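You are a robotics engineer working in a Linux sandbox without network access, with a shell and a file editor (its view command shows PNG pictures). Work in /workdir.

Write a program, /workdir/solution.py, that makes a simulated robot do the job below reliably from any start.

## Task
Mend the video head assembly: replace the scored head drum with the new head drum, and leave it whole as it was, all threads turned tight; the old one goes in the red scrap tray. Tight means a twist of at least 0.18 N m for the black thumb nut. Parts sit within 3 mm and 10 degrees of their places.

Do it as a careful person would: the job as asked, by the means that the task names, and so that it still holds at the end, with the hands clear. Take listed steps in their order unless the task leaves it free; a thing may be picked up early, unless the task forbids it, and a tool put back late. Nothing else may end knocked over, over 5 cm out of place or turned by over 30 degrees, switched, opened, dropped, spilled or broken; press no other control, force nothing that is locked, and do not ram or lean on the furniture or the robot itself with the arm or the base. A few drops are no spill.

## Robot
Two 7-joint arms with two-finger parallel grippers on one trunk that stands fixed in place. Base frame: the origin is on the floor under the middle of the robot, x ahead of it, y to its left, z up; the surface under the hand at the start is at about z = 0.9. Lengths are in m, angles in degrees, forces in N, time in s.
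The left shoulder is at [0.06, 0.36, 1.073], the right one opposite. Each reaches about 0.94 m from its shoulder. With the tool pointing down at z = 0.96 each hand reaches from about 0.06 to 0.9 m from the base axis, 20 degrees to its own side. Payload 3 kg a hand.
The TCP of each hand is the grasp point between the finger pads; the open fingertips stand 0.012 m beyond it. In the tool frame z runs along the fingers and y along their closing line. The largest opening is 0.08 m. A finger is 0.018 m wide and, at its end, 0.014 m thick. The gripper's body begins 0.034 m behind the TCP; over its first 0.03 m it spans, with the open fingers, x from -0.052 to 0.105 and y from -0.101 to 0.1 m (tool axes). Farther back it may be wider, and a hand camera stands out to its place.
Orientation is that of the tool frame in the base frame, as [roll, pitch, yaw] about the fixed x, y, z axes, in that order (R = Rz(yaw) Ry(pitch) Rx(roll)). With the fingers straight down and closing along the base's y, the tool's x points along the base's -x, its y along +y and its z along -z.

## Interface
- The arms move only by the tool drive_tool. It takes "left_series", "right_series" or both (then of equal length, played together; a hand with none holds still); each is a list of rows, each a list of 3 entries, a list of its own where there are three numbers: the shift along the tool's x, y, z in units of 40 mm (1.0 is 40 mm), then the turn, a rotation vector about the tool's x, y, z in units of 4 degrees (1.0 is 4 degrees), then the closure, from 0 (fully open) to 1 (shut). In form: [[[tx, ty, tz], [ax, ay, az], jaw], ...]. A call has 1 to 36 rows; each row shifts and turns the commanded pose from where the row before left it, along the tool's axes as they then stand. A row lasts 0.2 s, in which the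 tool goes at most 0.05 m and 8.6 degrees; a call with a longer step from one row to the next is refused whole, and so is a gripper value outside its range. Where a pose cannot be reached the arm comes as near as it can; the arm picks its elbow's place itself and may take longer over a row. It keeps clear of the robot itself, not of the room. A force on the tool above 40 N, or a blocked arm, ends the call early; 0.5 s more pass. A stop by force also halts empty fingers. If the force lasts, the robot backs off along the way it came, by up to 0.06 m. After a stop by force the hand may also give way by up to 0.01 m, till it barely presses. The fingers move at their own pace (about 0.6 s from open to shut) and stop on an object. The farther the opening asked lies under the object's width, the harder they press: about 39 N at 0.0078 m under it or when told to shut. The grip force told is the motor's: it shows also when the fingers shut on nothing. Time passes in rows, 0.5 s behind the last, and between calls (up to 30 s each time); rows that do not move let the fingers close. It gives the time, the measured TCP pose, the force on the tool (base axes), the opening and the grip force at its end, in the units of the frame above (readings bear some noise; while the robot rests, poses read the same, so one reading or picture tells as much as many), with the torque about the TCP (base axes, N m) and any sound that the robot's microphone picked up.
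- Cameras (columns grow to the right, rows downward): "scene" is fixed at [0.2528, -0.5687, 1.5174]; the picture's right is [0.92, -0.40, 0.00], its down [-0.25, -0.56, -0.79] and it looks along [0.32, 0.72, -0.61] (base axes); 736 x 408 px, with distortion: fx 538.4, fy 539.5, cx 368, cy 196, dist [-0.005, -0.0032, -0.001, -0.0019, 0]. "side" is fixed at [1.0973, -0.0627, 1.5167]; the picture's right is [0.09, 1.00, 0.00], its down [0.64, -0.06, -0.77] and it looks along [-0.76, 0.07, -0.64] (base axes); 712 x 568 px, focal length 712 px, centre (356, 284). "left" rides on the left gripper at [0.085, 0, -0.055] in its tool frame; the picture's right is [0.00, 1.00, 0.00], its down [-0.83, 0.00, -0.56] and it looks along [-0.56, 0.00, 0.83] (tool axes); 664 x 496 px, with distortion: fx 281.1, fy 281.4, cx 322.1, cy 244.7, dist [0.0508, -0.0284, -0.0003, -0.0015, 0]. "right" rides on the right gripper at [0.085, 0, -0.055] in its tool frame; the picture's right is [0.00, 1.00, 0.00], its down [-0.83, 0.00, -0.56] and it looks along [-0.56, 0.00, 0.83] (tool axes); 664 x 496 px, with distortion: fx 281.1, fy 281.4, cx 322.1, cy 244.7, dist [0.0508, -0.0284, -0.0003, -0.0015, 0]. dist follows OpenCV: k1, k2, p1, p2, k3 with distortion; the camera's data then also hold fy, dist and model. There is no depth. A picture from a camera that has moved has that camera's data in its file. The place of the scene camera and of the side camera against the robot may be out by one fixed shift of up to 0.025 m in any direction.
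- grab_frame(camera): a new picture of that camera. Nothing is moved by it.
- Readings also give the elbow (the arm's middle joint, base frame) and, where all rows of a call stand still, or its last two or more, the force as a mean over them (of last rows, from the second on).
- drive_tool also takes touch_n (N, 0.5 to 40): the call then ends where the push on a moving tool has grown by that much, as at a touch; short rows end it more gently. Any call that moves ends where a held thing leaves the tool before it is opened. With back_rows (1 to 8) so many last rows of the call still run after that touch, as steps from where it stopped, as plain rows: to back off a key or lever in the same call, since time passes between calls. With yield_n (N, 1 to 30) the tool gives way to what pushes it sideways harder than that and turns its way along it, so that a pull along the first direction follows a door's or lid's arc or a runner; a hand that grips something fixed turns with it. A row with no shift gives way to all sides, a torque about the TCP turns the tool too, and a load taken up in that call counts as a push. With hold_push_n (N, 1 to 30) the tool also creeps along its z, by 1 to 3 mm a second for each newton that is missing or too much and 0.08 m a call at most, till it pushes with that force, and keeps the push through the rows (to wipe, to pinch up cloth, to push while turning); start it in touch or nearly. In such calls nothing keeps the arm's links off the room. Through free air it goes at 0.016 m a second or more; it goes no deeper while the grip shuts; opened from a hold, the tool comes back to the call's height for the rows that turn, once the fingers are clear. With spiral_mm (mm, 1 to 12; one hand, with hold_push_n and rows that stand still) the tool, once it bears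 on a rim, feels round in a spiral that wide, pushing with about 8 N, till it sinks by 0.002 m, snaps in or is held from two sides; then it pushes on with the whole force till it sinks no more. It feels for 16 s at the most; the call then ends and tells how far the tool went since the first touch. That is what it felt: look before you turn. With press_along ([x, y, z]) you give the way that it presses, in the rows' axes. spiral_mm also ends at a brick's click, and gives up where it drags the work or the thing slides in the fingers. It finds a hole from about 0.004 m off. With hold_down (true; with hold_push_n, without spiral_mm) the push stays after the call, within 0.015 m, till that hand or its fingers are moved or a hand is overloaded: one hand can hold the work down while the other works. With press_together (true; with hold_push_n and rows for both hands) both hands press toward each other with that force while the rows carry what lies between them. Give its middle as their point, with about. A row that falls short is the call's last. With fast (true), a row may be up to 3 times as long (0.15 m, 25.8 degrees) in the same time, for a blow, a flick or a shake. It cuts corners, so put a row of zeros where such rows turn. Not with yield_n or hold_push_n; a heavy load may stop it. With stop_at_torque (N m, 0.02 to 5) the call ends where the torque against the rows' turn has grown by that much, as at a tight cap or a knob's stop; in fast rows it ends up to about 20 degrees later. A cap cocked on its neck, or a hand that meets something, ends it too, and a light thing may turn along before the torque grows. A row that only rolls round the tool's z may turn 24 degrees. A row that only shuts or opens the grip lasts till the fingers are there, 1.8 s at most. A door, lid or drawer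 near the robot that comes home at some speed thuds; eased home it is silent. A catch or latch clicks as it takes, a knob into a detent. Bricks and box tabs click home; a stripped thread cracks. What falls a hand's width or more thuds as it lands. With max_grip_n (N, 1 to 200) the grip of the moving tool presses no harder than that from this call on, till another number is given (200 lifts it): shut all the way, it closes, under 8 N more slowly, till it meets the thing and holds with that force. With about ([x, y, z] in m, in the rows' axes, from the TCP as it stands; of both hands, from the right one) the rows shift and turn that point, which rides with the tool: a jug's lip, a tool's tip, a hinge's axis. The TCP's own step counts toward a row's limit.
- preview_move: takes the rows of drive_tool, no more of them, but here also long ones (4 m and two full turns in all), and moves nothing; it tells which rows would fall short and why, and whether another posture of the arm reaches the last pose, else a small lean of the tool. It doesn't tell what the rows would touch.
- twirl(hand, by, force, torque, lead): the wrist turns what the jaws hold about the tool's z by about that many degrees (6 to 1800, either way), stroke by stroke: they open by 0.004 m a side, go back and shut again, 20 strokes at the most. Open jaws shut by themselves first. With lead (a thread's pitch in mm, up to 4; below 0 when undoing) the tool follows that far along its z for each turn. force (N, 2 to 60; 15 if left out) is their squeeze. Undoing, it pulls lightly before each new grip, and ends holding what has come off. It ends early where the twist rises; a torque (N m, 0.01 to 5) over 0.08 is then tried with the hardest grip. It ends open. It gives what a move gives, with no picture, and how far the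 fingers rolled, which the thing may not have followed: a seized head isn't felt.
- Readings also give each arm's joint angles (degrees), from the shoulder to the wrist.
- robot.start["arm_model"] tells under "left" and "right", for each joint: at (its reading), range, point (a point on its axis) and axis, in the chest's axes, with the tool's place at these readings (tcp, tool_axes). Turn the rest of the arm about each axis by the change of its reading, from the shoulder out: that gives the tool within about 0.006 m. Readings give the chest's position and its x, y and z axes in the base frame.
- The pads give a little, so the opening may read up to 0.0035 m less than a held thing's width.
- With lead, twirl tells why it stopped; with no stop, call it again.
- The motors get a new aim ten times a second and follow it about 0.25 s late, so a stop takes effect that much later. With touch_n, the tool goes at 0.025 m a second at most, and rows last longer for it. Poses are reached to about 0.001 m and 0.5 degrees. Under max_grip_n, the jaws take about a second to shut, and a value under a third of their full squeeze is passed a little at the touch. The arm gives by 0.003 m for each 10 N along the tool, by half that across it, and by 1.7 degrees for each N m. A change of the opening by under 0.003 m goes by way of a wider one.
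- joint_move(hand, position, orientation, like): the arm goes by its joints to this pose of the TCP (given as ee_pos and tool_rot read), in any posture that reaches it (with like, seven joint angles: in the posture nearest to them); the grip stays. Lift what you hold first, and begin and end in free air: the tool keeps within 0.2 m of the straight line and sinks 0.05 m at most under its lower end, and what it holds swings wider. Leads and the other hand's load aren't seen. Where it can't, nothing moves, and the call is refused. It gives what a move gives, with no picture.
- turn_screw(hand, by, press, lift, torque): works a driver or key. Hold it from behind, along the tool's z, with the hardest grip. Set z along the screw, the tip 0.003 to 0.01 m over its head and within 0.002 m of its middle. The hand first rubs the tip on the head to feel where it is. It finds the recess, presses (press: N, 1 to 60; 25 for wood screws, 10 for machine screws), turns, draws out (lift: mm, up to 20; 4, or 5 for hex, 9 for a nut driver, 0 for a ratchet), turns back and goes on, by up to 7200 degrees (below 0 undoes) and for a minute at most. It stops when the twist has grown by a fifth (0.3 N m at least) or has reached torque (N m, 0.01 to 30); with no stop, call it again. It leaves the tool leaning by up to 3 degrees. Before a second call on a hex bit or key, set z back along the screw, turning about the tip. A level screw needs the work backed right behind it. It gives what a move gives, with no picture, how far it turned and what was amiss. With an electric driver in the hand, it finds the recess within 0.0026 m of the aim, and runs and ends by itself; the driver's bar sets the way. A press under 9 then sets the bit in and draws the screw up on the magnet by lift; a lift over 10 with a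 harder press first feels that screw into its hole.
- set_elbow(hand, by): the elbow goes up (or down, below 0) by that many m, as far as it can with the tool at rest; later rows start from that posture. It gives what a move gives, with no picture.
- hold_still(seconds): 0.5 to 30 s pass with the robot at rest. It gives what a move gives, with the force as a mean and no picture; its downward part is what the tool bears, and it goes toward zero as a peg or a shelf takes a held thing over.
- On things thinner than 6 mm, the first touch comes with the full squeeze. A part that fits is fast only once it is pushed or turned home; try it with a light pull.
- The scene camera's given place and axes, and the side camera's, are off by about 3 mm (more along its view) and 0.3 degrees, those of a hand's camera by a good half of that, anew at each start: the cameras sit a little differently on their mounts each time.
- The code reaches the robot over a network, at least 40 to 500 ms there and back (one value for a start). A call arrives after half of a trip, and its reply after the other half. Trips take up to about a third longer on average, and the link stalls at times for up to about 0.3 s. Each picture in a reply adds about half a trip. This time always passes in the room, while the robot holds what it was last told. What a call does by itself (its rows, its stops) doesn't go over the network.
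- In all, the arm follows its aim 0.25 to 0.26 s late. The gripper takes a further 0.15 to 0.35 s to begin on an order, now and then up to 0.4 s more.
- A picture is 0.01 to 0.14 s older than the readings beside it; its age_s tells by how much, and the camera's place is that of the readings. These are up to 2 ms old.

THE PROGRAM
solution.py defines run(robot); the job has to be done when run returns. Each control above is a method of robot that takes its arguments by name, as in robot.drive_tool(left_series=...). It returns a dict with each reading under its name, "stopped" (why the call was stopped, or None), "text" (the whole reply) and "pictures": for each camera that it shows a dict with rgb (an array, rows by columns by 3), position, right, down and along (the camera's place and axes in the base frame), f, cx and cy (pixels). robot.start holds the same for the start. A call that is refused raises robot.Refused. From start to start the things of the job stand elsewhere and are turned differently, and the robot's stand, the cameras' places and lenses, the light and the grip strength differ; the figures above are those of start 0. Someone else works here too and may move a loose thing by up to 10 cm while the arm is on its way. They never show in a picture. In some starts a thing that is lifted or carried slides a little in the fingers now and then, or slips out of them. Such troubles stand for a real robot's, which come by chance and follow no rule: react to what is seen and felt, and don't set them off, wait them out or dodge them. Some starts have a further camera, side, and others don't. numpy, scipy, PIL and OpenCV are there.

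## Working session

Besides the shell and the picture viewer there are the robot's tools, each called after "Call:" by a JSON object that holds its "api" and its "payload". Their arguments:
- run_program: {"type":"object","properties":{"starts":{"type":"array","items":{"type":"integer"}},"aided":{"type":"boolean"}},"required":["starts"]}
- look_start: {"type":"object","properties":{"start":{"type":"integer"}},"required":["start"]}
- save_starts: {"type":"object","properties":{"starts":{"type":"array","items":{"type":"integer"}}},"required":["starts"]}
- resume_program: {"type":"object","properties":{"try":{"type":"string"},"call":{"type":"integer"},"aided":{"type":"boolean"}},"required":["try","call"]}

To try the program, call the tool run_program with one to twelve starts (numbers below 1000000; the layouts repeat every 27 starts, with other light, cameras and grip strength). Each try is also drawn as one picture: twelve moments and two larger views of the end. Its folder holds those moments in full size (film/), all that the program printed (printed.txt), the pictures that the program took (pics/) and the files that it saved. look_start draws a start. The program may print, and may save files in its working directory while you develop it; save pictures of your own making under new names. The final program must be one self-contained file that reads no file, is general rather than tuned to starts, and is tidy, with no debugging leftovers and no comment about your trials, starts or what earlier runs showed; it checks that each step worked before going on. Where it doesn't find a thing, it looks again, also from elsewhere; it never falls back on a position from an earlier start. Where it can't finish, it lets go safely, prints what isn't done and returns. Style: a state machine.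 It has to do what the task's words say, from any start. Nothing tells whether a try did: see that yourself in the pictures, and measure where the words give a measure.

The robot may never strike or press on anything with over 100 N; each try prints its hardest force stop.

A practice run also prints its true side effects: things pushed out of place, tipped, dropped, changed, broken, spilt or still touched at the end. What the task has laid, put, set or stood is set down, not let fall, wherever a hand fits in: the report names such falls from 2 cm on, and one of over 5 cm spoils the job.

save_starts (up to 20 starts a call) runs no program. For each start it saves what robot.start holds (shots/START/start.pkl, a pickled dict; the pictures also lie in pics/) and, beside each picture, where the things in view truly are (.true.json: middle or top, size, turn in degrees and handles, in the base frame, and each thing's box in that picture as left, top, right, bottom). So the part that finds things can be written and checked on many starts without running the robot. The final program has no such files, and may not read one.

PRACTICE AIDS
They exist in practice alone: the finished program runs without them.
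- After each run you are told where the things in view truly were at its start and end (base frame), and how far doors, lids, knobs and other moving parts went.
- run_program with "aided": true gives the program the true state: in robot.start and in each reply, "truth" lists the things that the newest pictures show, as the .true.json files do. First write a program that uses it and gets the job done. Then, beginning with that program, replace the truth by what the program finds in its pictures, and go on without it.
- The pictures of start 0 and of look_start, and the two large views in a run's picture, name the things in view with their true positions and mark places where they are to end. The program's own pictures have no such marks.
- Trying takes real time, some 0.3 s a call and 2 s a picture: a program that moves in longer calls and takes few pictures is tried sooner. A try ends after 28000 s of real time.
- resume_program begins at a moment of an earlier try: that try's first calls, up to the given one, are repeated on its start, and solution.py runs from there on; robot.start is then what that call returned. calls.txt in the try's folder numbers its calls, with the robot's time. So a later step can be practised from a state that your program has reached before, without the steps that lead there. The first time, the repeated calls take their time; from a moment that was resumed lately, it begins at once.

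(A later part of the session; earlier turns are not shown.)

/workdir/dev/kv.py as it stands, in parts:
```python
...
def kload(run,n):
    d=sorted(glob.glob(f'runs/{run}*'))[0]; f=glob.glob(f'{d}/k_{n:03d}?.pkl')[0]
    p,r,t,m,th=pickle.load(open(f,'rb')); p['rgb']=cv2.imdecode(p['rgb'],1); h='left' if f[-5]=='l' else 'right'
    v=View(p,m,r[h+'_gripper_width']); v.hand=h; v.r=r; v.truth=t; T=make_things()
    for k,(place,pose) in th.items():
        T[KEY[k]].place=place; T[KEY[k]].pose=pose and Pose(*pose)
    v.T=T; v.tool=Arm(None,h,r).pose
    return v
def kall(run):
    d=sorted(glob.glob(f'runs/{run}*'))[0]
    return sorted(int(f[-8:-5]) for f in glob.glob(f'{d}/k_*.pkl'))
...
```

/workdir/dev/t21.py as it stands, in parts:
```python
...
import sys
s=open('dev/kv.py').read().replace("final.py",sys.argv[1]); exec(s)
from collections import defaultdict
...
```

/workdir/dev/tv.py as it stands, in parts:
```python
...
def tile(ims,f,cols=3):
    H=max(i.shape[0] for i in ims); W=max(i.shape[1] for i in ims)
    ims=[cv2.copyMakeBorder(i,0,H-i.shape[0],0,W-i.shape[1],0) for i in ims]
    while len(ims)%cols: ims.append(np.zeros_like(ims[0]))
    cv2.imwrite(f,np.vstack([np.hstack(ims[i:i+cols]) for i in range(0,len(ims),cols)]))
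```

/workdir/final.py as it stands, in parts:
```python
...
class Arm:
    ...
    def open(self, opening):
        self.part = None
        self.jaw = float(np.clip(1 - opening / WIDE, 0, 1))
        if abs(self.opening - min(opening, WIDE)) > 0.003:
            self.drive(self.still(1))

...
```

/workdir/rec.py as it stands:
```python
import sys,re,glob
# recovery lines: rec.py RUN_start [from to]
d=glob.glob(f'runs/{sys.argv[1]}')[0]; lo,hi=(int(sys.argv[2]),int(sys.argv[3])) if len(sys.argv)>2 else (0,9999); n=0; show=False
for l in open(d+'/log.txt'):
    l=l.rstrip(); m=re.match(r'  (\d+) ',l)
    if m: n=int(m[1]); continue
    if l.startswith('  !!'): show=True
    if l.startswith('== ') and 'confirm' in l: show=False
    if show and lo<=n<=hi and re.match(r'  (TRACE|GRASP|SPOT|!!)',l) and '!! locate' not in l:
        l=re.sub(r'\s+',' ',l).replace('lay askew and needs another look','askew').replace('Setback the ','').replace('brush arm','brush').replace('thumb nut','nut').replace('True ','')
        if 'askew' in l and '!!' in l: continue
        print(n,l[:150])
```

Call:
{"api": "run_program", "payload": {"starts": [27,38,39,40,42,44,45,47,48,49,50,51], "aided": true}}

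```text
start 27: the program ran to its end; ended at 557 s after 118 calls; force stops 0; side effects: none; picture: runs/025_start27/film.png
truly, at the start (base frame, m): video head stand middle [0.6, -0.017, 0.946], turned -115.0 degrees; new head drum middle [0.555, 0.146, 0.908], turned -53.0 degrees; brass flywheel disc middle [0.599, -0.02, 0.972], turned -115.0 degrees; black thumb nut middle [0.599, -0.02, 0.985], turned -115.0 degrees; orange brush arm middle [0.611, 0.006, 0.991], turned -115.0 degrees; scored head drum middle [0.599, -0.02, 0.958], turned -115.0 degrees; red scrap tray top [0.657, -0.21, 0.904], turned -96.0 degrees; red scrap tray middle [0.657, -0.21, 0.912], turned -96.0 degrees; lens cloth middle [0.623, -0.372, 0.9]; cleaning sponge middle [0.83, -0.3, 0.914], turned -90.0 degrees; polarising filter middle [0.82, -0.18, 0.903], turned 0.0 degrees; lens cap middle [0.85, -0.07, 0.984], turned 0.0 degrees; rechargeable cell middle [0.813, 0.19, 0.93], turned -90.0 degrees
truly, at the end (base frame, m): video head stand middle [0.6, -0.017, 0.946], turned -115.0 degrees; new head drum middle [0.555, 0.146, 0.908], turned -53.0 degrees; brass flywheel disc middle [0.599, -0.02, 0.972], turned -115.0 degrees; black thumb nut middle [0.557, -0.157, 0.907], turned 93.0 degrees; orange brush arm middle [0.665, -0.073, 0.91], turned -119.0 degrees; scored head drum middle [0.599, -0.02, 0.958], turned -115.0 degrees; red scrap tray top [0.657, -0.21, 0.904], turned -96.0 degrees; lens cloth middle [0.623, -0.372, 0.9]; red scrap tray middle [0.657, -0.21, 0.912], turned -96.0 degrees; tape drawer middle [0.679, -0.4, 0.775], slid to 0.0 (shut 0.0, open 0.36); camera battery middle [0.82, 0.45, 0.936], turned -90.0 degrees; camera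 battery middle [0.82, 0.38, 0.936], turned -90.0 degrees
truly, parts that move: cell tester test key slides from 0 (shut) to 2 (open) mm: -0 at the start, -0 to -0 on the way, -0 at the end; media drawer slides from 0 (shut) to 360 (open) mm: 0 at the start, 0 to 0 on the way, 0 at the end; parcel scale tare button slides from 0 (shut) to 2 (open) mm: -0 at the start, -0 to -0 on the way, -0 at the end; tape drawer slides from 0 (shut) to 360 (open) mm: 0 at the start, 0 to 0 on the way, 0 at the end; soldering station temperature knob turns from -120 (shut) to 120 (open) degrees: -120 at the start, -120 to -120 on the way, -120 at the end; soldering station power switch turns from -7 (shut) to 7 (open) degrees: -7 at the start, -7 to -7 on the way, -7 at the end; label printer power switch turns from -7 (shut) to 7 (open) degrees: -7 at the start, -7 to -7 on the way, -7 at the end; label printer print key slides from 0 (shut) to 2 (open) mm: -0 at the start, -0 to -0 on the way, -0 at the end
Trying again: INJECTED drop of the brush arm
Trying again: INJECTED drop of the thumb nut
Stopping: the thumb nut is out of reach
Not done: thumb nut to the bench, flywheel to the bench, scored drum to the tray, new drum to the stand, flywheel to the stand, thumb nut to the stand, brush arm to the stand

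start 38: the program ran to its end; ended at 1165 s after 386 calls; force stops 0; side effects: none; picture: runs/025_start38/film.png
truly, at the start (base frame, m): video head stand middle [0.741, 0.029, 0.946], turned -91.0 degrees; new head drum middle [0.65, 0.165, 0.908], turned -130.0 degrees; brass flywheel disc middle [0.741, 0.026, 0.972], turned -91.0 degrees; black thumb nut middle [0.741, 0.026, 0.985], turned -91.0 degrees; orange brush arm middle [0.742, 0.054, 0.991], turned -91.0 degrees; scored head drum middle [0.741, 0.026, 0.958], turned -91.0 degrees; red scrap tray top [0.723, -0.15, 0.904], turned -107.0 degrees; red scrap tray middle [0.723, -0.15, 0.912], turned -107.0 degrees; lens cloth middle [0.673, -0.322, 0.9]; polarising filter middle [0.87, -0.13, 0.903], turned 0.0 degrees; lens cap middle [0.9, -0.02, 0.984], turned 0.0 degrees; cleaning sponge middle [0.88, -0.25, 0.914], turned -90.0 degrees
truly, at the end (base frame, m): video head stand middle [0.741, 0.029, 0.946], turned -91.0 degrees; new head drum middle [0.741, 0.026, 0.958], turned -91.0 degrees; brass flywheel disc middle [0.741, 0.026, 0.972], turned -98.0 degrees; black thumb nut middle [0.741, 0.026, 0.985], turned 27.0 degrees; orange brush arm middle [0.741, 0.054, 0.991], turned -91.0 degrees; scored head drum middle [0.723, -0.151, 0.912], turned -92.0 degrees; red scrap tray top [0.723, -0.15, 0.904], turned -107.0 degrees; lens cloth middle [0.673, -0.322, 0.9]
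truly, parts that move: cell tester test key slides from 0 (shut) to 2 (open) mm: -0 at the start, -0 to -0 on the way, -0 at the end; media drawer slides from 0 (shut) to 360 (open) mm: 0 at the start, 0 to 0 on the way, 0 at the end; parcel scale tare button slides from 0 (shut) to 2 (open) mm: -0 at the start, -0 to -0 on the way, -0 at the end
Trying again: the new drum has moved
Trying again: INJECTED drop of the new drum
Trying again: the new drum lay askew and needs another look
Trying again: INJECTED drop of the thumb nut
The thumb nut bears 0.31 N m.
Trying again: INJECTED drop of the brush arm
Trying again: the brush arm slipped out of the fingers
Trying again: the brush arm lay askew and needs another look
Trying again: the brush arm lay askew and needs another look
Done: the new drum is in, the nut is tight and the scored drum lies in the tray.

start 39: the program ran to its end; ended at 957 s after 324 calls; force stops 0; side effects: none; picture: runs/025_start39/film.png
truly, at the start (base frame, m): video head stand middle [0.674, 0.109, 0.946], turned -85.0 degrees; new head drum middle [0.687, -0.026, 0.908], turned -23.0 degrees; brass flywheel disc middle [0.674, 0.106, 0.972], turned -85.0 degrees; black thumb nut middle [0.674, 0.106, 0.985], turned -85.0 degrees; orange brush arm middle [0.671, 0.135, 0.991], turned -85.0 degrees; scored head drum middle [0.674, 0.106, 0.958], turned -85.0 degrees; red scrap tray top [0.791, -0.147, 0.904], turned -100.0 degrees; rechargeable cell middle [0.913, 0.29, 0.93], turned -90.0 degrees; rechargeable cell middle [0.913, 0.24, 0.93], turned -90.0 degrees; lens cloth middle [0.723, -0.322, 0.9]; rechargeable cell middle [0.913, 0.34, 0.93], turned -90.0 degrees; red scrap tray middle [0.791,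 -0.147, 0.912], turned -100.0 degrees; rechargeable cell middle [0.947, 0.29, 0.93], turned -90.0 degrees; cell block middle [0.93, 0.29, 0.912], turned -90.0 degrees; cell tester test key middle [0.917, 0.14, 0.921], slid to -0.0 (shut 0.0, open 0.002); rechargeable cell middle [0.947, 0.34, 0.93], turned -90.0 degrees
truly, at the end (base frame, m): video head stand middle [0.673, 0.11, 0.946], turned -84.0 degrees; new head drum middle [0.687, -0.026, 0.908], turned -23.0 degrees; brass flywheel disc middle [0.734, 0.138, 0.919], turned -89.0 degrees; black thumb nut middle [0.673, 0.362, 0.907], turned 104.0 degrees; orange brush arm middle [0.722, 0.252, 0.91], turned -166.0 degrees; scored head drum middle [0.673, 0.107, 0.958], turned -83.0 degrees; red scrap tray top [0.791, -0.147, 0.904], turned -100.0 degrees; lens cloth middle [0.723, -0.322, 0.9]
truly, parts that move: cell tester test key slides from 0 (shut) to 2 (open) mm: -0 at the start, -0 to -0 on the way, -0 at the end; media drawer slides from 0 (shut) to 360 (open) mm: 0 at the start, 0 to 0 on the way, 0 at the end
Trying again: INJECTED drop of the brush arm
Trying again: the brush arm lay askew and needs another look
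Trying again: the brush arm lay askew and needs another look
Trying again: INJECTED drop of the thumb nut
Trying again: the thumb nut lay askew and needs another look
Trying again: INJECTED drop of the flywheel
Trying again: the left hand met something on its way down
Trying again: the left hand met something on its way down
Trying again: the left hand met something on its way down
Trying again: the left hand met something on its way down
Trying again: the left hand met something on its way down
Trying again: the left hand met something on its way down
Trying again: the left hand met something on its way down
Trying again: the left hand met something on its way down
Trying again: the left hand met something on its way down
Trying again: the left hand met something on its way down
Trying again: the left hand met something on its way down
Trying again: the left hand met something on its way down
Trying again: the left hand met something on its way down
Not done: flywheel to the bench, scored drum to the tray, new drum to the stand, flywheel to the stand, thumb nut to the stand, brush arm to the stand

start 40: the program ran to its end; ended at 854 s after 264 calls; force stops 0; side effects: none; picture: runs/025_start40/film.png
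truly, at the start (base frame, m): video head stand middle [0.59, 0.081, 0.946], turned -81.0 degrees; new head drum middle [0.713, 0.225, 0.908], turned -96.0 degrees; brass flywheel disc middle [0.591, 0.078, 0.972], turned -81.0 degrees; black thumb nut middle [0.591, 0.078, 0.985], turned -81.0 degrees; orange brush arm middle [0.587, 0.106, 0.991], turned -81.0 degrees; scored head drum middle [0.591, 0.078, 0.958], turned -81.0 degrees; red scrap tray top [0.654, -0.107, 0.904], turned -26.0 degrees; red scrap tray middle [0.654, -0.107, 0.912], turned -26.0 degrees; lens cloth middle [0.623, -0.322, 0.9]
truly, at the end (base frame, m): video head stand middle [0.59, 0.081, 0.946], turned -81.0 degrees; new head drum middle [0.59, 0.078, 0.958], turned -81.0 degrees; brass flywheel disc middle [0.59, 0.078, 0.972], turned -78.0 degrees; black thumb nut middle [0.591, 0.078, 0.985], turned 42.0 degrees; orange brush arm middle [0.586, 0.106, 0.991], turned -81.0 degrees; scored head drum middle [0.651, -0.112, 0.912], turned -61.0 degrees; red scrap tray top [0.654, -0.107, 0.904], turned -26.0 degrees; lens cloth middle [0.623, -0.322, 0.9]; tape drawer middle [0.679, -0.35, 0.775], slid to 0.0 (shut 0.0, open 0.36)
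truly, parts that move: cell tester test key slides from 0 (shut) to 2 (open) mm: -0 at the start, -0 to -0 on the way, -0 at the end; media drawer slides from 0 (shut) to 360 (open) mm: 0 at the start, 0 to 0 on the way, 0 at the end; battery charger power switch turns from -7 (shut) to 7 (open) degrees: -7 at the start, -7 to -7 on the way, -7 at the end; cell charger refresh key slides from 0 (shut) to 2 (open) mm: -0 at the start, -0 to -0 on the way, -0 at the end; parcel scale tare button slides from 0 (shut) to 2 (open) mm: -0 at the start, -0 to -0 on the way, -0 at the end; tape drawer slides from 0 (shut) to 360 (open) mm: 0 at the start, 0 to 0 on the way, 0 at the end
Trying again: INJECTED drop of the brush arm
Trying again: the brush arm lay askew and needs another look
Trying again: INJECTED drop of the thumb nut
Trying again: the thumb nut lay askew and needs another look
Trying again: the thumb nut lay askew and needs another look
The thumb nut bears 0.28 N m.
Done: the new drum is in, the nut is tight and the scored drum lies in the tray.

start 42: the program ran to its end; ended at 1233 s after 381 calls; force stops 0; side effects: none; picture: runs/025_start42/film.png
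truly, at the start (base frame, m): video head stand middle [0.754, 0.045, 0.946], turned -78.0 degrees; new head drum middle [0.782, 0.201, 0.908], turned 120.0 degrees; brass flywheel disc middle [0.754, 0.042, 0.972], turned -78.0 degrees; black thumb nut middle [0.754, 0.042, 0.985], turned -78.0 degrees; orange brush arm middle [0.749, 0.07, 0.991], turned -78.0 degrees; scored head drum middle [0.754, 0.042, 0.958], turned -78.0 degrees; red scrap tray top [0.742, -0.122, 0.904], turned -58.0 degrees; red scrap tray middle [0.742, -0.122, 0.912], turned -58.0 degrees; lens cloth middle [0.723, -0.322, 0.9]; rechargeable cell middle [0.913, 0.34, 0.93], turned -90.0 degrees; rechargeable cell middle [0.913, 0.29, 0.93], turned -90.0 degrees; rechargeable cell middle [0.913, 0.24, 0.93], turned -90.0 degrees; camera battery middle [0.92, 0.43, 0.936], turned -90.0 degrees; cleaning sponge middle [0.93, -0.25, 0.914], turned -90.0 degrees; polarising filter middle [0.92, -0.13, 0.903], turned 0.0 degrees
truly, at the end (base frame, m): video head stand middle [0.765, 0.042, 0.946], turned -89.0 degrees; new head drum middle [0.782, 0.201, 0.908], turned 120.0 degrees; brass flywheel disc middle [0.777, 0.087, 0.938], turned 57.0 degrees; black thumb nut middle [0.715, 0.288, 0.907], turned -54.0 degrees; orange brush arm middle [0.692, 0.181, 0.91], turned -41.0 degrees; scored head drum middle [0.765, 0.038, 0.958], turned -89.0 degrees; red scrap tray top [0.742, -0.122, 0.904], turned -58.0 degrees; lens cloth middle [0.723, -0.322, 0.9]
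truly, parts that move: cell tester test key slides from 0 (shut) to 2 (open) mm: -0 at the start, -0 to -0 on the way, -0 at the end; media drawer slides from 0 (shut) to 360 (open) mm: 0 at the start, 0 to 0 on the way, 0 at the end
Trying again: INJECTED drop of the brush arm
Trying again: the brush arm lay askew and needs another look
Trying again: INJECTED drop of the flywheel
Trying again: the left hand met something on its way down
Trying again: the flywheel slipped out of the fingers
Trying again: the flywheel does not come off
Trying again: the left hand met something on its way down
Trying again: the flywheel does not come off
Trying again: the left hand met something on its way down
Trying again: the left hand met something on its way down
Trying again: the left hand met something on its way down
Trying again: the left hand met something on its way down
Trying again: the left hand met something on its way down
Trying again: the left hand met something on its way down
Trying again: the left hand met something on its way down
Trying again: the left hand met something on its way down
Not done: flywheel to the bench, scored drum to the tray, new drum to the stand, flywheel to the stand, thumb nut to the stand, brush arm to the stand

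start 44: the program ran to its end; ended at 964 s after 316 calls; force stops 0; side effects: none; picture: runs/025_start44/film.png
truly, at the start (base frame, m): video head stand middle [0.75, -0.036, 0.946], turned -102.0 degrees; new head drum middle [0.723, 0.133, 0.908], turned 171.0 degrees; brass flywheel disc middle [0.749, -0.039, 0.972], turned -102.0 degrees; black thumb nut middle [0.749, -0.039, 0.985], turned -102.0 degrees; orange brush arm middle [0.755, -0.011, 0.991], turned -102.0 degrees; scored head drum middle [0.749, -0.039, 0.958], turned -102.0 degrees; red scrap tray top [0.658, -0.213, 0.904], turned -99.0 degrees; rechargeable cell middle [0.863, 0.24, 0.93], turned -90.0 degrees; rechargeable cell middle [0.863, 0.19, 0.93], turned -90.0 degrees; rechargeable cell middle [0.863, 0.29, 0.93], turned -90.0 degrees; rechargeable cell middle [0.897, 0.24, 0.93], turned -90.0 degrees; red scrap tray middle [0.658, -0.213, 0.912], turned -99.0 degrees; cell block middle [0.88, 0.24, 0.912], turned -90.0 degrees; rechargeable cell middle [0.897, 0.29, 0.93], turned -90.0 degrees; camera battery middle [0.87, 0.38, 0.936], turned -90.0 degrees; cell tester test key middle [0.867, 0.09, 0.921], slid to -0.0 (shut 0.0, open 0.002)
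truly, at the end (base frame, m): video head stand middle [0.75, -0.036, 0.946], turned -102.0 degrees; new head drum middle [0.749, -0.039, 0.958], turned -102.0 degrees; brass flywheel disc middle [0.749, -0.04, 0.972], turned -107.0 degrees; black thumb nut middle [0.749, -0.039, 0.985], turned -103.0 degrees; orange brush arm middle [0.755, -0.011, 0.991], turned -101.0 degrees; scored head drum middle [0.658, -0.214, 0.912], turned 5.0 degrees; red scrap tray top [0.658, -0.213, 0.904], turned -99.0 degrees; lens cloth middle [0.673, -0.372, 0.9]; red scrap tray middle [0.658, -0.213, 0.912], turned -99.0 degrees; tape drawer middle [0.729, -0.4, 0.775], slid to 0.0 (shut 0.0, open 0.36)
truly, parts that move: cell tester test key slides from 0 (shut) to 2 (open) mm: -0 at the start, -0 to -0 on the way, -0 at the end; media drawer slides from 0 (shut) to 360 (open) mm: 0 at the start, 0 to 0 on the way, 0 at the end; parcel scale tare button slides from 0 (shut) to 2 (open) mm: -0 at the start, -0 to -0 on the way, -0 at the end; tape drawer slides from 0 (shut) to 360 (open) mm: 0 at the start, 0 to 0 on the way, 0 at the end
Trying again: INJECTED drop of the brush arm
Trying again: the brush arm lay askew and needs another look
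Trying again: the brush arm lay askew and needs another look
Trying again: INJECTED drop of the scored drum
Trying again: the new drum needs another grasp
Trying again: INJECTED drop of the thumb nut
The thumb nut bears 0.27 N m.
Done: the new drum is in, the nut is tight and the scored drum lies in the tray.

start 45: the program ran to its end; ended at 1049 s after 330 calls; force stops 0; side effects: none; picture: runs/025_start45/film.png
truly, at the start (base frame, m): video head stand middle [0.647, -0.02, 0.946], turned -74.0 degrees; new head drum middle [0.79, 0.127, 0.908], turned -15.0 degrees; brass flywheel disc middle [0.648, -0.023, 0.972], turned -74.0 degrees; black thumb nut middle [0.648, -0.023, 0.985], turned -74.0 degrees; orange brush arm middle [0.64, 0.004, 0.991], turned -74.0 degrees; scored head drum middle [0.648, -0.023, 0.958], turned -74.0 degrees; red scrap tray top [0.788, -0.043, 0.904], turned -175.0 degrees; lens cloth middle [0.673, -0.372, 0.9]; red scrap tray middle [0.788, -0.043, 0.912], turned -175.0 degrees; cleaning sponge middle [0.88, -0.3, 0.914], turned -90.0 degrees; polarising filter middle [0.87, -0.18, 0.903], turned 0.0 degrees; lens cap middle [0.9, -0.07, 0.984], turned 0.0 degrees; camera lens middle [0.9, -0.07, 0.937], turned 0.0 degrees
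truly, at the end (base frame, m): video head stand middle [0.647, -0.02, 0.946], turned -74.0 degrees; new head drum middle [0.648, -0.023, 0.958], turned -74.0 degrees; brass flywheel disc middle [0.648, -0.023, 0.972], turned -46.0 degrees; black thumb nut middle [0.648, -0.023, 0.985], turned 28.0 degrees; orange brush arm middle [0.64, 0.004, 0.991], turned -74.0 degrees; scored head drum middle [0.787, -0.042, 0.912], turned 130.0 degrees; red scrap tray top [0.788, -0.043, 0.904], turned -175.0 degrees; lens cloth middle [0.673, -0.372, 0.9]
truly, parts that move: cell tester test key slides from 0 (shut) to 2 (open) mm: -0 at the start, -0 to -0 on the way, -0 at the end; media drawer slides from 0 (shut) to 360 (open) mm: 0 at the start, 0 to 0 on the way, 0 at the end; label printer power switch turns from -7 (shut) to 7 (open) degrees: -7 at the start, -7 to -7 on the way, -7 at the end; tape drawer slides from 0 (shut) to 360 (open) mm: 0 at the start, 0 to 0 on the way, 0 at the end
Trying again: INJECTED drop of the brush arm
Trying again: INJECTED drop of the flywheel
Trying again: the new drum has turned
Trying again: INJECTED drop of the new drum
Trying again: the new drum lay askew and needs another look
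The thumb nut bears 0.31 N m.
Trying again: the left hand met something on its way down
Trying again: the brush arm lay askew and needs another look
Done: the new drum is in, the nut is tight and the scored drum lies in the tray.

start 47: the program ran to its end; ended at 1106 s after 344 calls; force stops 0; side effects: none; picture: runs/025_start47/film.png
truly, at the start (base frame, m): video head stand middle [0.671, 0.015, 0.946], turned -89.0 degrees; new head drum middle [0.715, 0.178, 0.908], turned -91.0 degrees; brass flywheel disc middle [0.671, 0.012, 0.972], turned -89.0 degrees; black thumb nut middle [0.671, 0.012, 0.985], turned -89.0 degrees; orange brush arm middle [0.67, 0.041, 0.991], turned -89.0 degrees; scored head drum middle [0.671, 0.012, 0.958], turned -89.0 degrees; red scrap tray top [0.753, -0.135, 0.904], turned -69.0 degrees; lens cloth middle [0.723, -0.322, 0.9]; red scrap tray middle [0.753, -0.135, 0.912], turned -69.0 degrees
truly, at the end (base frame, m): video head stand middle [0.67, 0.015, 0.946], turned -88.0 degrees; new head drum middle [0.715, 0.178, 0.908], turned -91.0 degrees; brass flywheel disc middle [0.746, 0.026, 0.914], turned -30.0 degrees; black thumb nut middle [0.744, 0.054, 0.907], turned 77.0 degrees; orange brush arm middle [0.668, 0.266, 0.91], turned -88.0 degrees; scored head drum middle [0.67, 0.012, 0.958], turned -88.0 degrees; red scrap tray top [0.753, -0.135, 0.904], turned -69.0 degrees; lens cloth middle [0.723, -0.322, 0.9]
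truly, parts that move: cell tester test key slides from 0 (shut) to 2 (open) mm: -0 at the start, -0 to -0 on the way, -0 at the end; media drawer slides from 0 (shut) to 360 (open) mm: 0 at the start, 0 to 0 on the way, 0 at the end
Trying again: INJECTED drop of the thumb nut
Trying again: INJECTED drop of the flywheel
Trying again: the left hand met something on its way down
Trying again: the left hand met something on its way down
Trying again: the left hand met something on its way down
Trying again: the right hand met something on its way down
Trying again: the right hand met something on its way down
Trying again: the left hand met something on its way down
Trying again: the left hand met something on its way down
Trying again: the left hand met something on its way down
Trying again: the right hand met something on its way down
Trying again: the right hand met something on its way down
Trying again: the left hand met something on its way down
Trying again: the left hand met something on its way down
Trying again: the left hand met something on its way down
Not done: flywheel to the bench, scored drum to the tray, new drum to the stand, flywheel to the stand, thumb nut to the stand, brush arm to the stand

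start 48: the program ran to its end; ended at 1135 s after 373 calls; force stops 0; side effects: none; picture: runs/025_start48/film.png
truly, at the start (base frame, m): video head stand middle [0.682, 0.102, 0.946], turned -79.0 degrees; new head drum middle [0.741, 0.249, 0.908], turned -3.0 degrees; brass flywheel disc middle [0.682, 0.099, 0.972], turned -79.0 degrees; black thumb nut middle [0.682, 0.099, 0.985], turned -79.0 degrees; orange brush arm middle [0.677, 0.127, 0.991], turned -79.0 degrees; scored head drum middle [0.682, 0.099, 0.958], turned -79.0 degrees; red scrap tray top [0.743, -0.106, 0.904], turned -83.0 degrees; lens cloth middle [0.673, -0.272, 0.9]; red scrap tray middle [0.743, -0.106, 0.912], turned -83.0 degrees
truly, at the end (base frame, m): video head stand middle [0.682, 0.102, 0.946], turned -79.0 degrees; new head drum middle [0.682, 0.099, 0.958], turned -79.0 degrees; brass flywheel disc middle [0.682, 0.099, 0.972], turned 97.0 degrees; black thumb nut middle [0.682, 0.099, 0.985], turned 113.0 degrees; orange brush arm middle [0.677, 0.127, 0.991], turned -79.0 degrees; scored head drum middle [0.744, -0.104, 0.912], turned 122.0 degrees; red scrap tray top [0.743, -0.106, 0.904], turned -83.0 degrees; lens cloth middle [0.673, -0.272, 0.9]
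truly, parts that move: cell tester test key slides from 0 (shut) to 2 (open) mm: -0 at the start, -0 to -0 on the way, -0 at the end; tape drawer slides from 0 (shut) to 360 (open) mm: 0 at the start, 0 to 0 on the way, 0 at the end; parcel scale tare button slides from 0 (shut) to 2 (open) mm: -0 at the start, -0 to -0 on the way, -0 at the end; media drawer slides from 0 (shut) to 360 (open) mm: 0 at the start, 0 to 0 on the way, 0 at the end
Trying again: INJECTED drop of the thumb nut
Trying again: the thumb nut lay askew and needs another look
Trying again: INJECTED drop of the flywheel
Trying again: INJECTED drop of the scored drum
Trying again: the scored drum lay askew and needs another look
The thumb nut bears 0.26 N m.
Trying again: INJECTED drop of the brush arm
Trying again: the brush arm lay askew and needs another look
Trying again: the brush arm lay askew and needs another look
Trying again: the brush arm needs another grasp
Done: the new drum is in, the nut is tight and the scored drum lies in the tray.

start 49: the program ran to its end; ended at 606 s after 155 calls; force stops 0; side effects: none; picture: runs/025_start49/film.png
truly, at the start (base frame, m): video head stand middle [0.678, 0.017, 0.946], turned -78.0 degrees; new head drum middle [0.562, 0.22, 0.908], turned 165.0 degrees; brass flywheel disc middle [0.679, 0.014, 0.972], turned -78.0 degrees; black thumb nut middle [0.679, 0.014, 0.985], turned -78.0 degrees; orange brush arm middle [0.673, 0.042, 0.991], turned -78.0 degrees; scored head drum middle [0.679, 0.014, 0.958], turned -78.0 degrees; red scrap tray top [0.627, -0.135, 0.904], turned -78.0 degrees; red scrap tray middle [0.627, -0.135, 0.912], turned -78.0 degrees; lens cloth middle [0.623, -0.322, 0.9]; lens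 cap middle [0.85, -0.02, 0.984], turned 0.0 degrees; cleaning sponge middle [0.83, -0.25, 0.914], turned -90.0 degrees; polarising filter middle [0.82, -0.13, 0.903], turned 0.0 degrees; camera lens middle [0.85, -0.02, 0.937], turned 0.0 degrees; rechargeable cell middle [0.813, 0.24, 0.93], turned -90.0 degrees
truly, at the end (base frame, m): video head stand middle [0.678, 0.017, 0.946], turned -79.0 degrees; new head drum middle [0.562, 0.22, 0.908], turned 165.0 degrees; brass flywheel disc middle [0.678, 0.014, 0.972], turned -79.0 degrees; black thumb nut middle [0.776, 0.079, 0.907], turned 88.0 degrees; orange brush arm middle [0.597, 0.336, 0.91], turned 153.0 degrees; scored head drum middle [0.678, 0.014, 0.958], turned -79.0 degrees; red scrap tray top [0.627, -0.135, 0.904], turned -78.0 degrees; lens cloth middle [0.623, -0.322, 0.9]; tape drawer middle [0.679, -0.35, 0.775], slid to 0.0 (shut 0.0, open 0.36); camera battery middle [0.82, 0.5, 0.936], turned -90.0 degrees; camera battery middle [0.82, 0.43, 0.936], turned -90.0 degrees; red scrap tray middle [0.627, -0.135, 0.912], turned -78.0 degrees; rechargeable cell middle [0.813, 0.34, 0.93], turned -90.0 degrees
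truly, parts that move: cell tester test key slides from 0 (shut) to 2 (open) mm: -0 at the start, -0 to -0 on the way, -0 at the end; media drawer slides from 0 (shut) to 360 (open) mm: 0 at the start, 0 to 0 on the way, 0 at the end; label printer power switch turns from -7 (shut) to 7 (open) degrees: -7 at the start, -7 to -7 on the way, -7 at the end; label printer print key slides from 0 (shut) to 2 (open) mm: -0 at the start, -0 to -0 on the way, -0 at the end; battery charger power switch turns from -7 (shut) to 7 (open) degrees: -7 at the start, -7 to -7 on the way, -7 at the end; tape drawer slides from 0 (shut) to 360 (open) mm: 0 at the start, 0 to 0 on the way, 0 at the end
Trying again: INJECTED drop of the brush arm
Trying again: the brush arm lay askew and needs another look
Trying again: the brush arm lay askew and needs another look
Trying again: INJECTED drop of the thumb nut
Stopping: the thumb nut is out of reach
Not done: thumb nut to the bench, flywheel to the bench, scored drum to the tray, new drum to the stand, flywheel to the stand, thumb nut to the stand, brush arm to the stand

start 50: the program ran to its end; ended at 648 s after 207 calls; force stops 0; side effects: none; picture: runs/025_start50/film.png
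truly, at the start (base frame, m): video head stand middle [0.746, -0.124, 0.946], turned -88.0 degrees; new head drum middle [0.731, 0.022, 0.908], turned -150.0 degrees; brass flywheel disc middle [0.746, -0.127, 0.972], turned -88.0 degrees; black thumb nut middle [0.746, -0.127, 0.985], turned -88.0 degrees; orange brush arm middle [0.745, -0.098, 0.991], turned -88.0 degrees; scored head drum middle [0.746, -0.127, 0.958], turned -88.0 degrees; red scrap tray top [0.782, -0.274, 0.904], turned -81.0 degrees; red scrap tray middle [0.782, -0.274, 0.912], turned -81.0 degrees
truly, at the end (base frame, m): video head stand middle [0.746, -0.124, 0.946], turned -88.0 degrees; new head drum middle [0.731, 0.022, 0.908], turned -150.0 degrees; brass flywheel disc middle [0.746, -0.127, 0.972], turned -88.0 degrees; black thumb nut middle [0.746, -0.127, 0.985], turned -88.0 degrees; orange brush arm middle [0.793, -0.212, 0.91], turned 6.0 degrees; scored head drum middle [0.746, -0.127, 0.958], turned -88.0 degrees; red scrap tray top [0.783, -0.275, 0.904], turned -82.0 degrees; lens cloth middle [0.773, -0.472, 0.9]
truly, parts that move: cell tester test key slides from 0 (shut) to 2 (open) mm: -0 at the start, -0 to -0 on the way, -0 at the end; media drawer slides from 0 (shut) to 360 (open) mm: 0 at the start, 0 to 0 on the way, 0 at the end; tape drawer slides from 0 (shut) to 360 (open) mm: 0 at the start, 0 to 0 on the way, 0 at the end
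Trying again: INJECTED drop of the brush arm
Trying again: the right hand met something on its way down
Trying again: the right hand met something on its way down
Trying again: the right hand met something on its way down
Trying again: the right hand met something on its way down
Trying again: the right hand met something on its way down
Trying again: the right hand met something on its way down
Trying again: the right hand met something on its way down
Trying again: the right hand met something on its way down
Trying again: the right hand met something on its way down
Trying again: the right hand met something on its way down
Trying again: the right hand met something on its way down
Trying again: the right hand met something on its way down
Trying again: the right hand met something on its way down
Not done: brush arm to the bench, thumb nut to the bench, flywheel to the bench, scored drum to the tray, new drum to the stand, flywheel to the stand, thumb nut to the stand, brush arm to the stand

start 51: the program ran to its end; ended at 1422 s after 497 calls; force stops 0; side effects: none; picture: runs/025_start51/film.png
truly, at the start (base frame, m): video head stand middle [0.756, -0.128, 0.946], turned -106.0 degrees; new head drum middle [0.733, 0.099, 0.908], turned -7.0 degrees; brass flywheel disc middle [0.755, -0.131, 0.972], turned -106.0 degrees; black thumb nut middle [0.755, -0.131, 0.985], turned -106.0 degrees; orange brush arm middle [0.763, -0.104, 0.991], turned -106.0 degrees; scored head drum middle [0.755, -0.131, 0.958], turned -106.0 degrees; red scrap tray top [0.752, -0.298, 0.904], turned -62.0 degrees; red scrap tray middle [0.752, -0.298, 0.912], turned -62.0 degrees; rechargeable cell middle [0.963, 0.19, 0.93], turned -90.0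 degrees; rechargeable cell middle [0.963, 0.14, 0.93], turned -90.0 degrees; camera battery middle [0.97, 0.28, 0.936], turned -90.0 degrees; rechargeable cell middle [0.963, 0.09, 0.93], turned -90.0 degrees; lens cloth middle [0.773, -0.472, 0.9]; rechargeable cell middle [0.997, 0.19, 0.93], turned -90.0 degrees; cell block middle [0.98, 0.14, 0.912], turned -90.0 degrees; camera battery middle [0.97, 0.35, 0.936], turned -90.0 degrees
truly, at the end (base frame, m): video head stand middle [0.757, -0.129, 0.946], turned -107.0 degrees; new head drum middle [0.756, -0.132, 0.958], turned -107.0 degrees; brass flywheel disc middle [0.756, -0.132, 0.972], turned -103.0 degrees; black thumb nut middle [0.756, -0.132, 0.985], turned 96.0 degrees; orange brush arm middle [0.765, -0.105, 0.991], turned -106.0 degrees; scored head drum middle [0.753, -0.302, 0.912], turned 51.0 degrees; red scrap tray top [0.752, -0.298, 0.904], turned -62.0 degrees; lens cloth middle [0.773, -0.472, 0.9]; red scrap tray middle [0.752, -0.298, 0.912], turned -62.0 degrees
truly, parts that move: cell tester test key slides from 0 (shut) to 2 (open) mm: -0 at the start, -0 to -0 on the way, -0 at the end; media drawer slides from 0 (shut) to 360 (open) mm: 0 at the start, 0 to 0 on the way, 0 at the end; tape drawer slides from 0 (shut) to 360 (open) mm: 0 at the start, 0 to 0 on the way, 0 at the end
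Trying again: INJECTED drop of the brush arm
Trying again: the right hand met something on its way down
Trying again: the brush arm lay askew and needs another look
Trying again: the brush arm lay askew and needs another look
Trying again: the brush arm lay askew and needs another look
Trying again: INJECTED drop of the thumb nut
Trying again: the thumb nut lay askew and needs another look
Trying again: the thumb nut lay askew and needs another look
Trying again: the thumb nut lay askew and needs another look
Trying again: the thumb nut lay askew and needs another look
Trying again: INJECTED drop of the scored drum
Trying again: the scored drum lay askew and needs another look
Trying again: the scored drum lay askew and needs another look
Trying again: the new drum needs another grasp
Trying again: INJECTED drop of the new drum
The thumb nut bears 0.26 N m.
Done: the new drum is in, the nut is tight and the scored drum lies in the tray.
```

```bash
cd /workdir; for s in 27 49; do echo "# $s"; python3 rec.py 025_start$s | cut -c1-130 | tail -4; done; for s in 39 42 47 50; do echo "# $s"; python3 rec.py 025_start$s | awk '/INJECTED/{b=""} {b=b"\n"$0} END{print b}' | grep -v '!! pick_up: .* met' | cut -c1-120 | head -15; done
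```

```text
# 27
105  TRACE False nut lost askew=False err=[50.4 58.7 86.6] yaw=-81.7 lean=0.1/180 at=[67.3 39.6 95.2]
117  TRACE nut bench askew=err=[473.2 105.5 51.3] yaw=-97.7 lean=117.7/180 at=[-152. 404.9 57.5]
117  !! grasp_for: Unfinished the nut is out of reach
117  !! pick_up: Unfinished the nut is out of reach
# 49
142  TRACE False nut lost askew=False err=[-105.3 47.8 78. ] yaw=5.3 lean=0.5/180 at=[-113.2 15.5 86.6]
154  TRACE nut bench askew=err=[270.8 -85.7 40. ] yaw=-124.6 lean=63.7/180 at=[ 93.6 356.4 47.7]
154  !! grasp_for: Unfinished the nut is out of reach
154  !! pick_up: Unfinished the nut is out of reach
# 39

141  !! park: Setback INJECTED drop of the flywheel
149  TRACE flywheel bench askew=err=[-1.5 -0.9 -2. ] yaw=173.6 lean=41.5/43 at=[-25.2 62.6 17. ]
149  GRASP left [733.1 137.9 922.5] yaw=52 tilt=-55 cost=36.53
163  TRACE flywheel bench askew=err=[-1.3 -0.7 -1.8] yaw=-17.8 lean=41.6/43 at=[-25.3 62.8 17.2]
163  GRASP left [732.7 137.3 917.2] yaw=-182 tilt=20 cost=39.25
177  TRACE flywheel bench askew=err=[-1.3 -0.7 -1.6] yaw=-150.6 lean=41.6/43 at=[-25.4 62.8 17.4]
177  GRASP left [733.2 138.2 923. ] yaw=58 tilt=-55 cost=41.36
191  TRACE flywheel bench askew=err=[-1.2 -0.8 -1.7] yaw=-172.1 lean=41.7/43 at=[-25.2 62.9 17.3]
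191  GRASP left [732.8 137.2 917.3] yaw=-188 tilt=10 cost=42.63
205  TRACE flywheel bench askew=err=[-1.3 -0.7 -1.9] yaw=14.8 lean=41.4/43 at=[-25.4 62.9 17.1]
205  GRASP left [732.7 137.3 917.1] yaw=4 tilt=-20 cost=43.17
219  TRACE flywheel bench askew=err=[-1.2 -0.4 -2. ] yaw=14.8 lean=41.7/43 at=[-25.6 63. 17. ]
219  GRASP left [734.5 138.5 920.5] yaw=-151 tilt=30 cost=45.21
233  TRACE flywheel bench askew=err=[-1.3 -0.9 -1.7] yaw=-0.3 lean=41.5/43 at=[-25.1 62.8 17.3]
# 42

86  !! park: Setback INJECTED drop of the flywheel
100  TRACE False flywheel lost askew=False err=[-17.7 38.5 69.7] yaw=-101.2 lean=0.0/90 at=[-78.8 0.9 108.7]
107  TRACE False flywheel lost askew=False err=[-17.7 38.5 69.7] yaw=-101.2 lean=0.0/90 at=[-78.8 0.9 108.7]
113  TRACE False flywheel lost askew=False err=[-17.7 38.5 69.7] yaw=-101.2 lean=0.0/90 at=[-78.8 0.9 108.7]
125  TRACE flywheel bench askew=err=[-0.3 -1. 0.3] yaw=-178.1 lean=88.7/90 at=[-36.6 9.9 39.3]
125  GRASP left [756.7 79. 939.3] yaw=-84 tilt=20 cost=11.94
139  TRACE flywheel bench askew=err=[ 0.1 -1.1 -0.5] yaw=0.0 lean=88.9/90 at=[-36.4 10.2 38.5]
139  GRASP left [757.5 82.2 940.8] yaw=83 tilt=-55 cost=14.10
149  !! pick_up: flywheel slipped out of the fingers
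164  TRACE flywheel bench askew=err=[-0. -0.1 1.2] yaw=-1.7 lean=88.3/90 at=[-42.8 18.6 39.2]
164  GRASP left [764. 86.9 939.2] yaw=64 tilt=-45 cost=16.37
175  !! pick_up: flywheel does not come off
183  TRACE flywheel bench askew=err=[-0.2 -1.8 -0.1] yaw=0.5 lean=89.0/90 at=[-41.9 24.3 37.9]
183  GRASP left [769.8 87.2 937.9] yaw=45 tilt=5 cost=20.74
# 47

71  !! park: Setback INJECTED drop of the flywheel
85  TRACE flywheel bench askew=err=[ 0.6 -1.4 -1.3] yaw=-101.6 lean=11.6/159 at=[-15.9 77. 11.7]
85  GRASP left [745.3 27.2 922.6] yaw=61 tilt=-55 cost=33.24
106  TRACE flywheel bench askew=err=[ 0.5 -1.6 -0.8] yaw=14.4 lean=13.3/159 at=[-15.7 76.9 12.2]
106  GRASP left [745.3 26.9 923.1] yaw=64 tilt=-55 cost=33.78
120  TRACE flywheel bench askew=err=[ 0.7 -1.1 -1.6] yaw=-90.2 lean=12.1/159 at=[-16.2 77.1 11.4]
120  GRASP left [745.4 27.4 922.3] yaw=63 tilt=-55 cost=43.27
134  TRACE flywheel bench askew=err=[-0.4 -0.3 1.5] yaw=-19.2 lean=16.6/159 at=[-17. 76. 14.5]
134  GRASP right [747.4 26.9 922.4] yaw=-65 tilt=-55 cost=40.16
142  GRASP right [747.4 26.9 922.4] yaw=-65 tilt=-55 cost=39.53
163  TRACE flywheel bench askew=err=[ 0.7 -1.3 -1.7] yaw=-79.4 lean=11.2/159 at=[-15.7 77.3 11.3]
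163  GRASP right [747.6 27.9 922.4] yaw=-64 tilt=-55 cost=42.31
186  TRACE flywheel bench askew=err=[ 0. -1.4 -1.1] yaw=-136.0 lean=15.3/159 at=[-15.6 76.6 11.9]
186  GRASP left [745.7 29.2 919.1] yaw=-126 tilt=30 cost=44.44
# 50

23  !! park: Setback INJECTED drop of the brush
36  TRACE brush bench askew=err=[-0.2 -0.7 1.1] yaw=-0.9 lean=88.1/90 at=[86.9 21.3 12.8]
36  GRASP right [ 769.8 -215.5 918.4] yaw=75 tilt=20 cost=39.36
48  TRACE brush bench askew=err=[ 0.4 -0.5 0.5] yaw=-0.8 lean=94.7/90 at=[86.7 21.9 9.9]
48  GRASP right [ 770.1 -210.1 914.6] yaw=105 tilt=10 cost=39.55
61  TRACE brush bench askew=err=[-0.9 -0.7 0.5] yaw=-2.1 lean=85.3/90 at=[87.2 19.7 13.5]
61  GRASP right [ 768.9 -213.6 915.5] yaw=75 tilt=-5 cost=40.92
82  TRACE brush bench askew=err=[-0.7 -0.1 -0.1] yaw=-1.6 lean=78.3/90 at=[86.8 20. 13.5]
82  GRASP right [ 764.5 -204.9 924.4] yaw=118 tilt=5 cost=32.66
94  TRACE brush bench askew=err=[-0.5 -0.4 0.8] yaw=-1.5 lean=89.3/90 at=[87.2 20. 12.4]
94  GRASP right [ 768.7 -215.8 918.1] yaw=76 tilt=20 cost=43.77
106  TRACE brush bench askew=err=[-1. -0.5 0.1] yaw=-2.1 lean=85.7/90 at=[87. 19.6 13.1]
106  GRASP right [ 769.2 -222.1 921.6] yaw=-87 tilt=-45 cost=44.18
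118  TRACE brush bench askew=err=[-0.4 -0.4 0.9] yaw=-1.7 lean=85.3/90 at=[87. 20.1 13.4]
```

```bash
cd /workdir && python3 - <<'E'
exec(open('dev/kv.py').read())
ims=[]
for run,lo in (('025_start27',58),('025_start49',92),('025_start39',143),('025_start42',120),('025_start47',80),('025_start50',30)):
    ns=[n for n in kall(run) if n>=lo][:2]
    for n in ns:
        v=kload(run,n); im=v.picture['rgb'][20:330,130:530,::-1].copy()
        ims.append(cv2.putText(im,f'{run[-2:]} {n}',(5,18),0,0.6,(0,255,255),2))
tile(ims,'v/a.png',4)
E
grep -E "FALLEN|TRACE|INJ" runs/025_start27/log.txt | tail -14 | cut -c1-120;  grep -E "FALLEN|TRACE|INJ" runs/025_start49/log.txt | tail -14 | cut -c1-120
```

```text
  FALLEN None
  TRACE False thumb nut lost askew=False err=[50.4 58.7 86.6] yaw=-81.7 lean=0.1/180 at=[67.3 39.6 95.2]
  FALLEN 0.75/68 err=[ 65.2 187.2  13.6] yaw=-1.1 lean=83.9/180
  FALLEN None
  TRACE False thumb nut lost askew=False err=[50.4 58.7 86.6] yaw=-81.7 lean=0.1/180 at=[67.3 39.6 95.2]
  FALLEN 0.59/158 err=[245.7 218.2  -0.8] yaw=33.9 lean=17.0/180
  FALLEN None
  TRACE False thumb nut lost askew=False err=[50.4 58.7 86.6] yaw=-81.7 lean=0.1/180 at=[67.3 39.6 95.2]
  FALLEN 0.54/151 err=[ 272.  -275.3    2.6] yaw=-76.6 lean=92.8/180
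  FALLEN None
  TRACE False thumb nut lost askew=False err=[50.4 58.7 86.6] yaw=-81.7 lean=0.1/180 at=[67.3 39.6 95.2]
  FALLEN 0.82/152 err=[481.9 105.4  45.4] yaw=112.4 lean=109.8/180
  FALLEN 0.86/114 err=[473.2 105.5  51.3] yaw=-97.7 lean=117.7/180
  TRACE True thumb nut bench askew=True err=[473.2 105.5  51.3] yaw=-97.7 lean=117.7/180 at=[-152.   404.9   57.5]
  FALLEN None
  TRACE False thumb nut lost askew=False err=[-105.3   47.8   78. ] yaw=5.3 lean=0.5/180 at=[-113.2   15.5   86.6]
  FALLEN 0.50/216 err=[27.2 31.3  5.4] yaw=35.9 lean=136.9/180
  FALLEN None
  TRACE False thumb nut lost askew=False err=[-105.3   47.8   78. ] yaw=5.3 lean=0.5/180 at=[-113.2   15.5   86.6]
  FALLEN 0.54/134 err=[ 14.1 419.1  60.6] yaw=117.8 lean=29.1/180
  FALLEN 0.50/237 err=[ 18.6 416.4  58.8] yaw=-179.0 lean=90.1/180
  TRACE False thumb nut lost askew=False err=[-105.3   47.8   78. ] yaw=5.3 lean=0.5/180 at=[-113.2   15.5   86.6]
  FALLEN 0.54/146 err=[44.4  9.6 77.9] yaw=79.6 lean=94.5/180
  FALLEN None
  TRACE False thumb nut lost askew=False err=[-105.3   47.8   78. ] yaw=5.3 lean=0.5/180 at=[-113.2   15.5   86.6]
  FALLEN 0.80/151 err=[253.9 -80.4  51.2] yaw=-126.1 lean=54.6/180
  FALLEN 0.96/76 err=[270.8 -85.7  40. ] yaw=-124.6 lean=63.7/180
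  TRACE True thumb nut bench askew=True err=[270.8 -85.7  40. ] yaw=-124.6 lean=63.7/180 at=[ 93.6 356.4  47.7]
```

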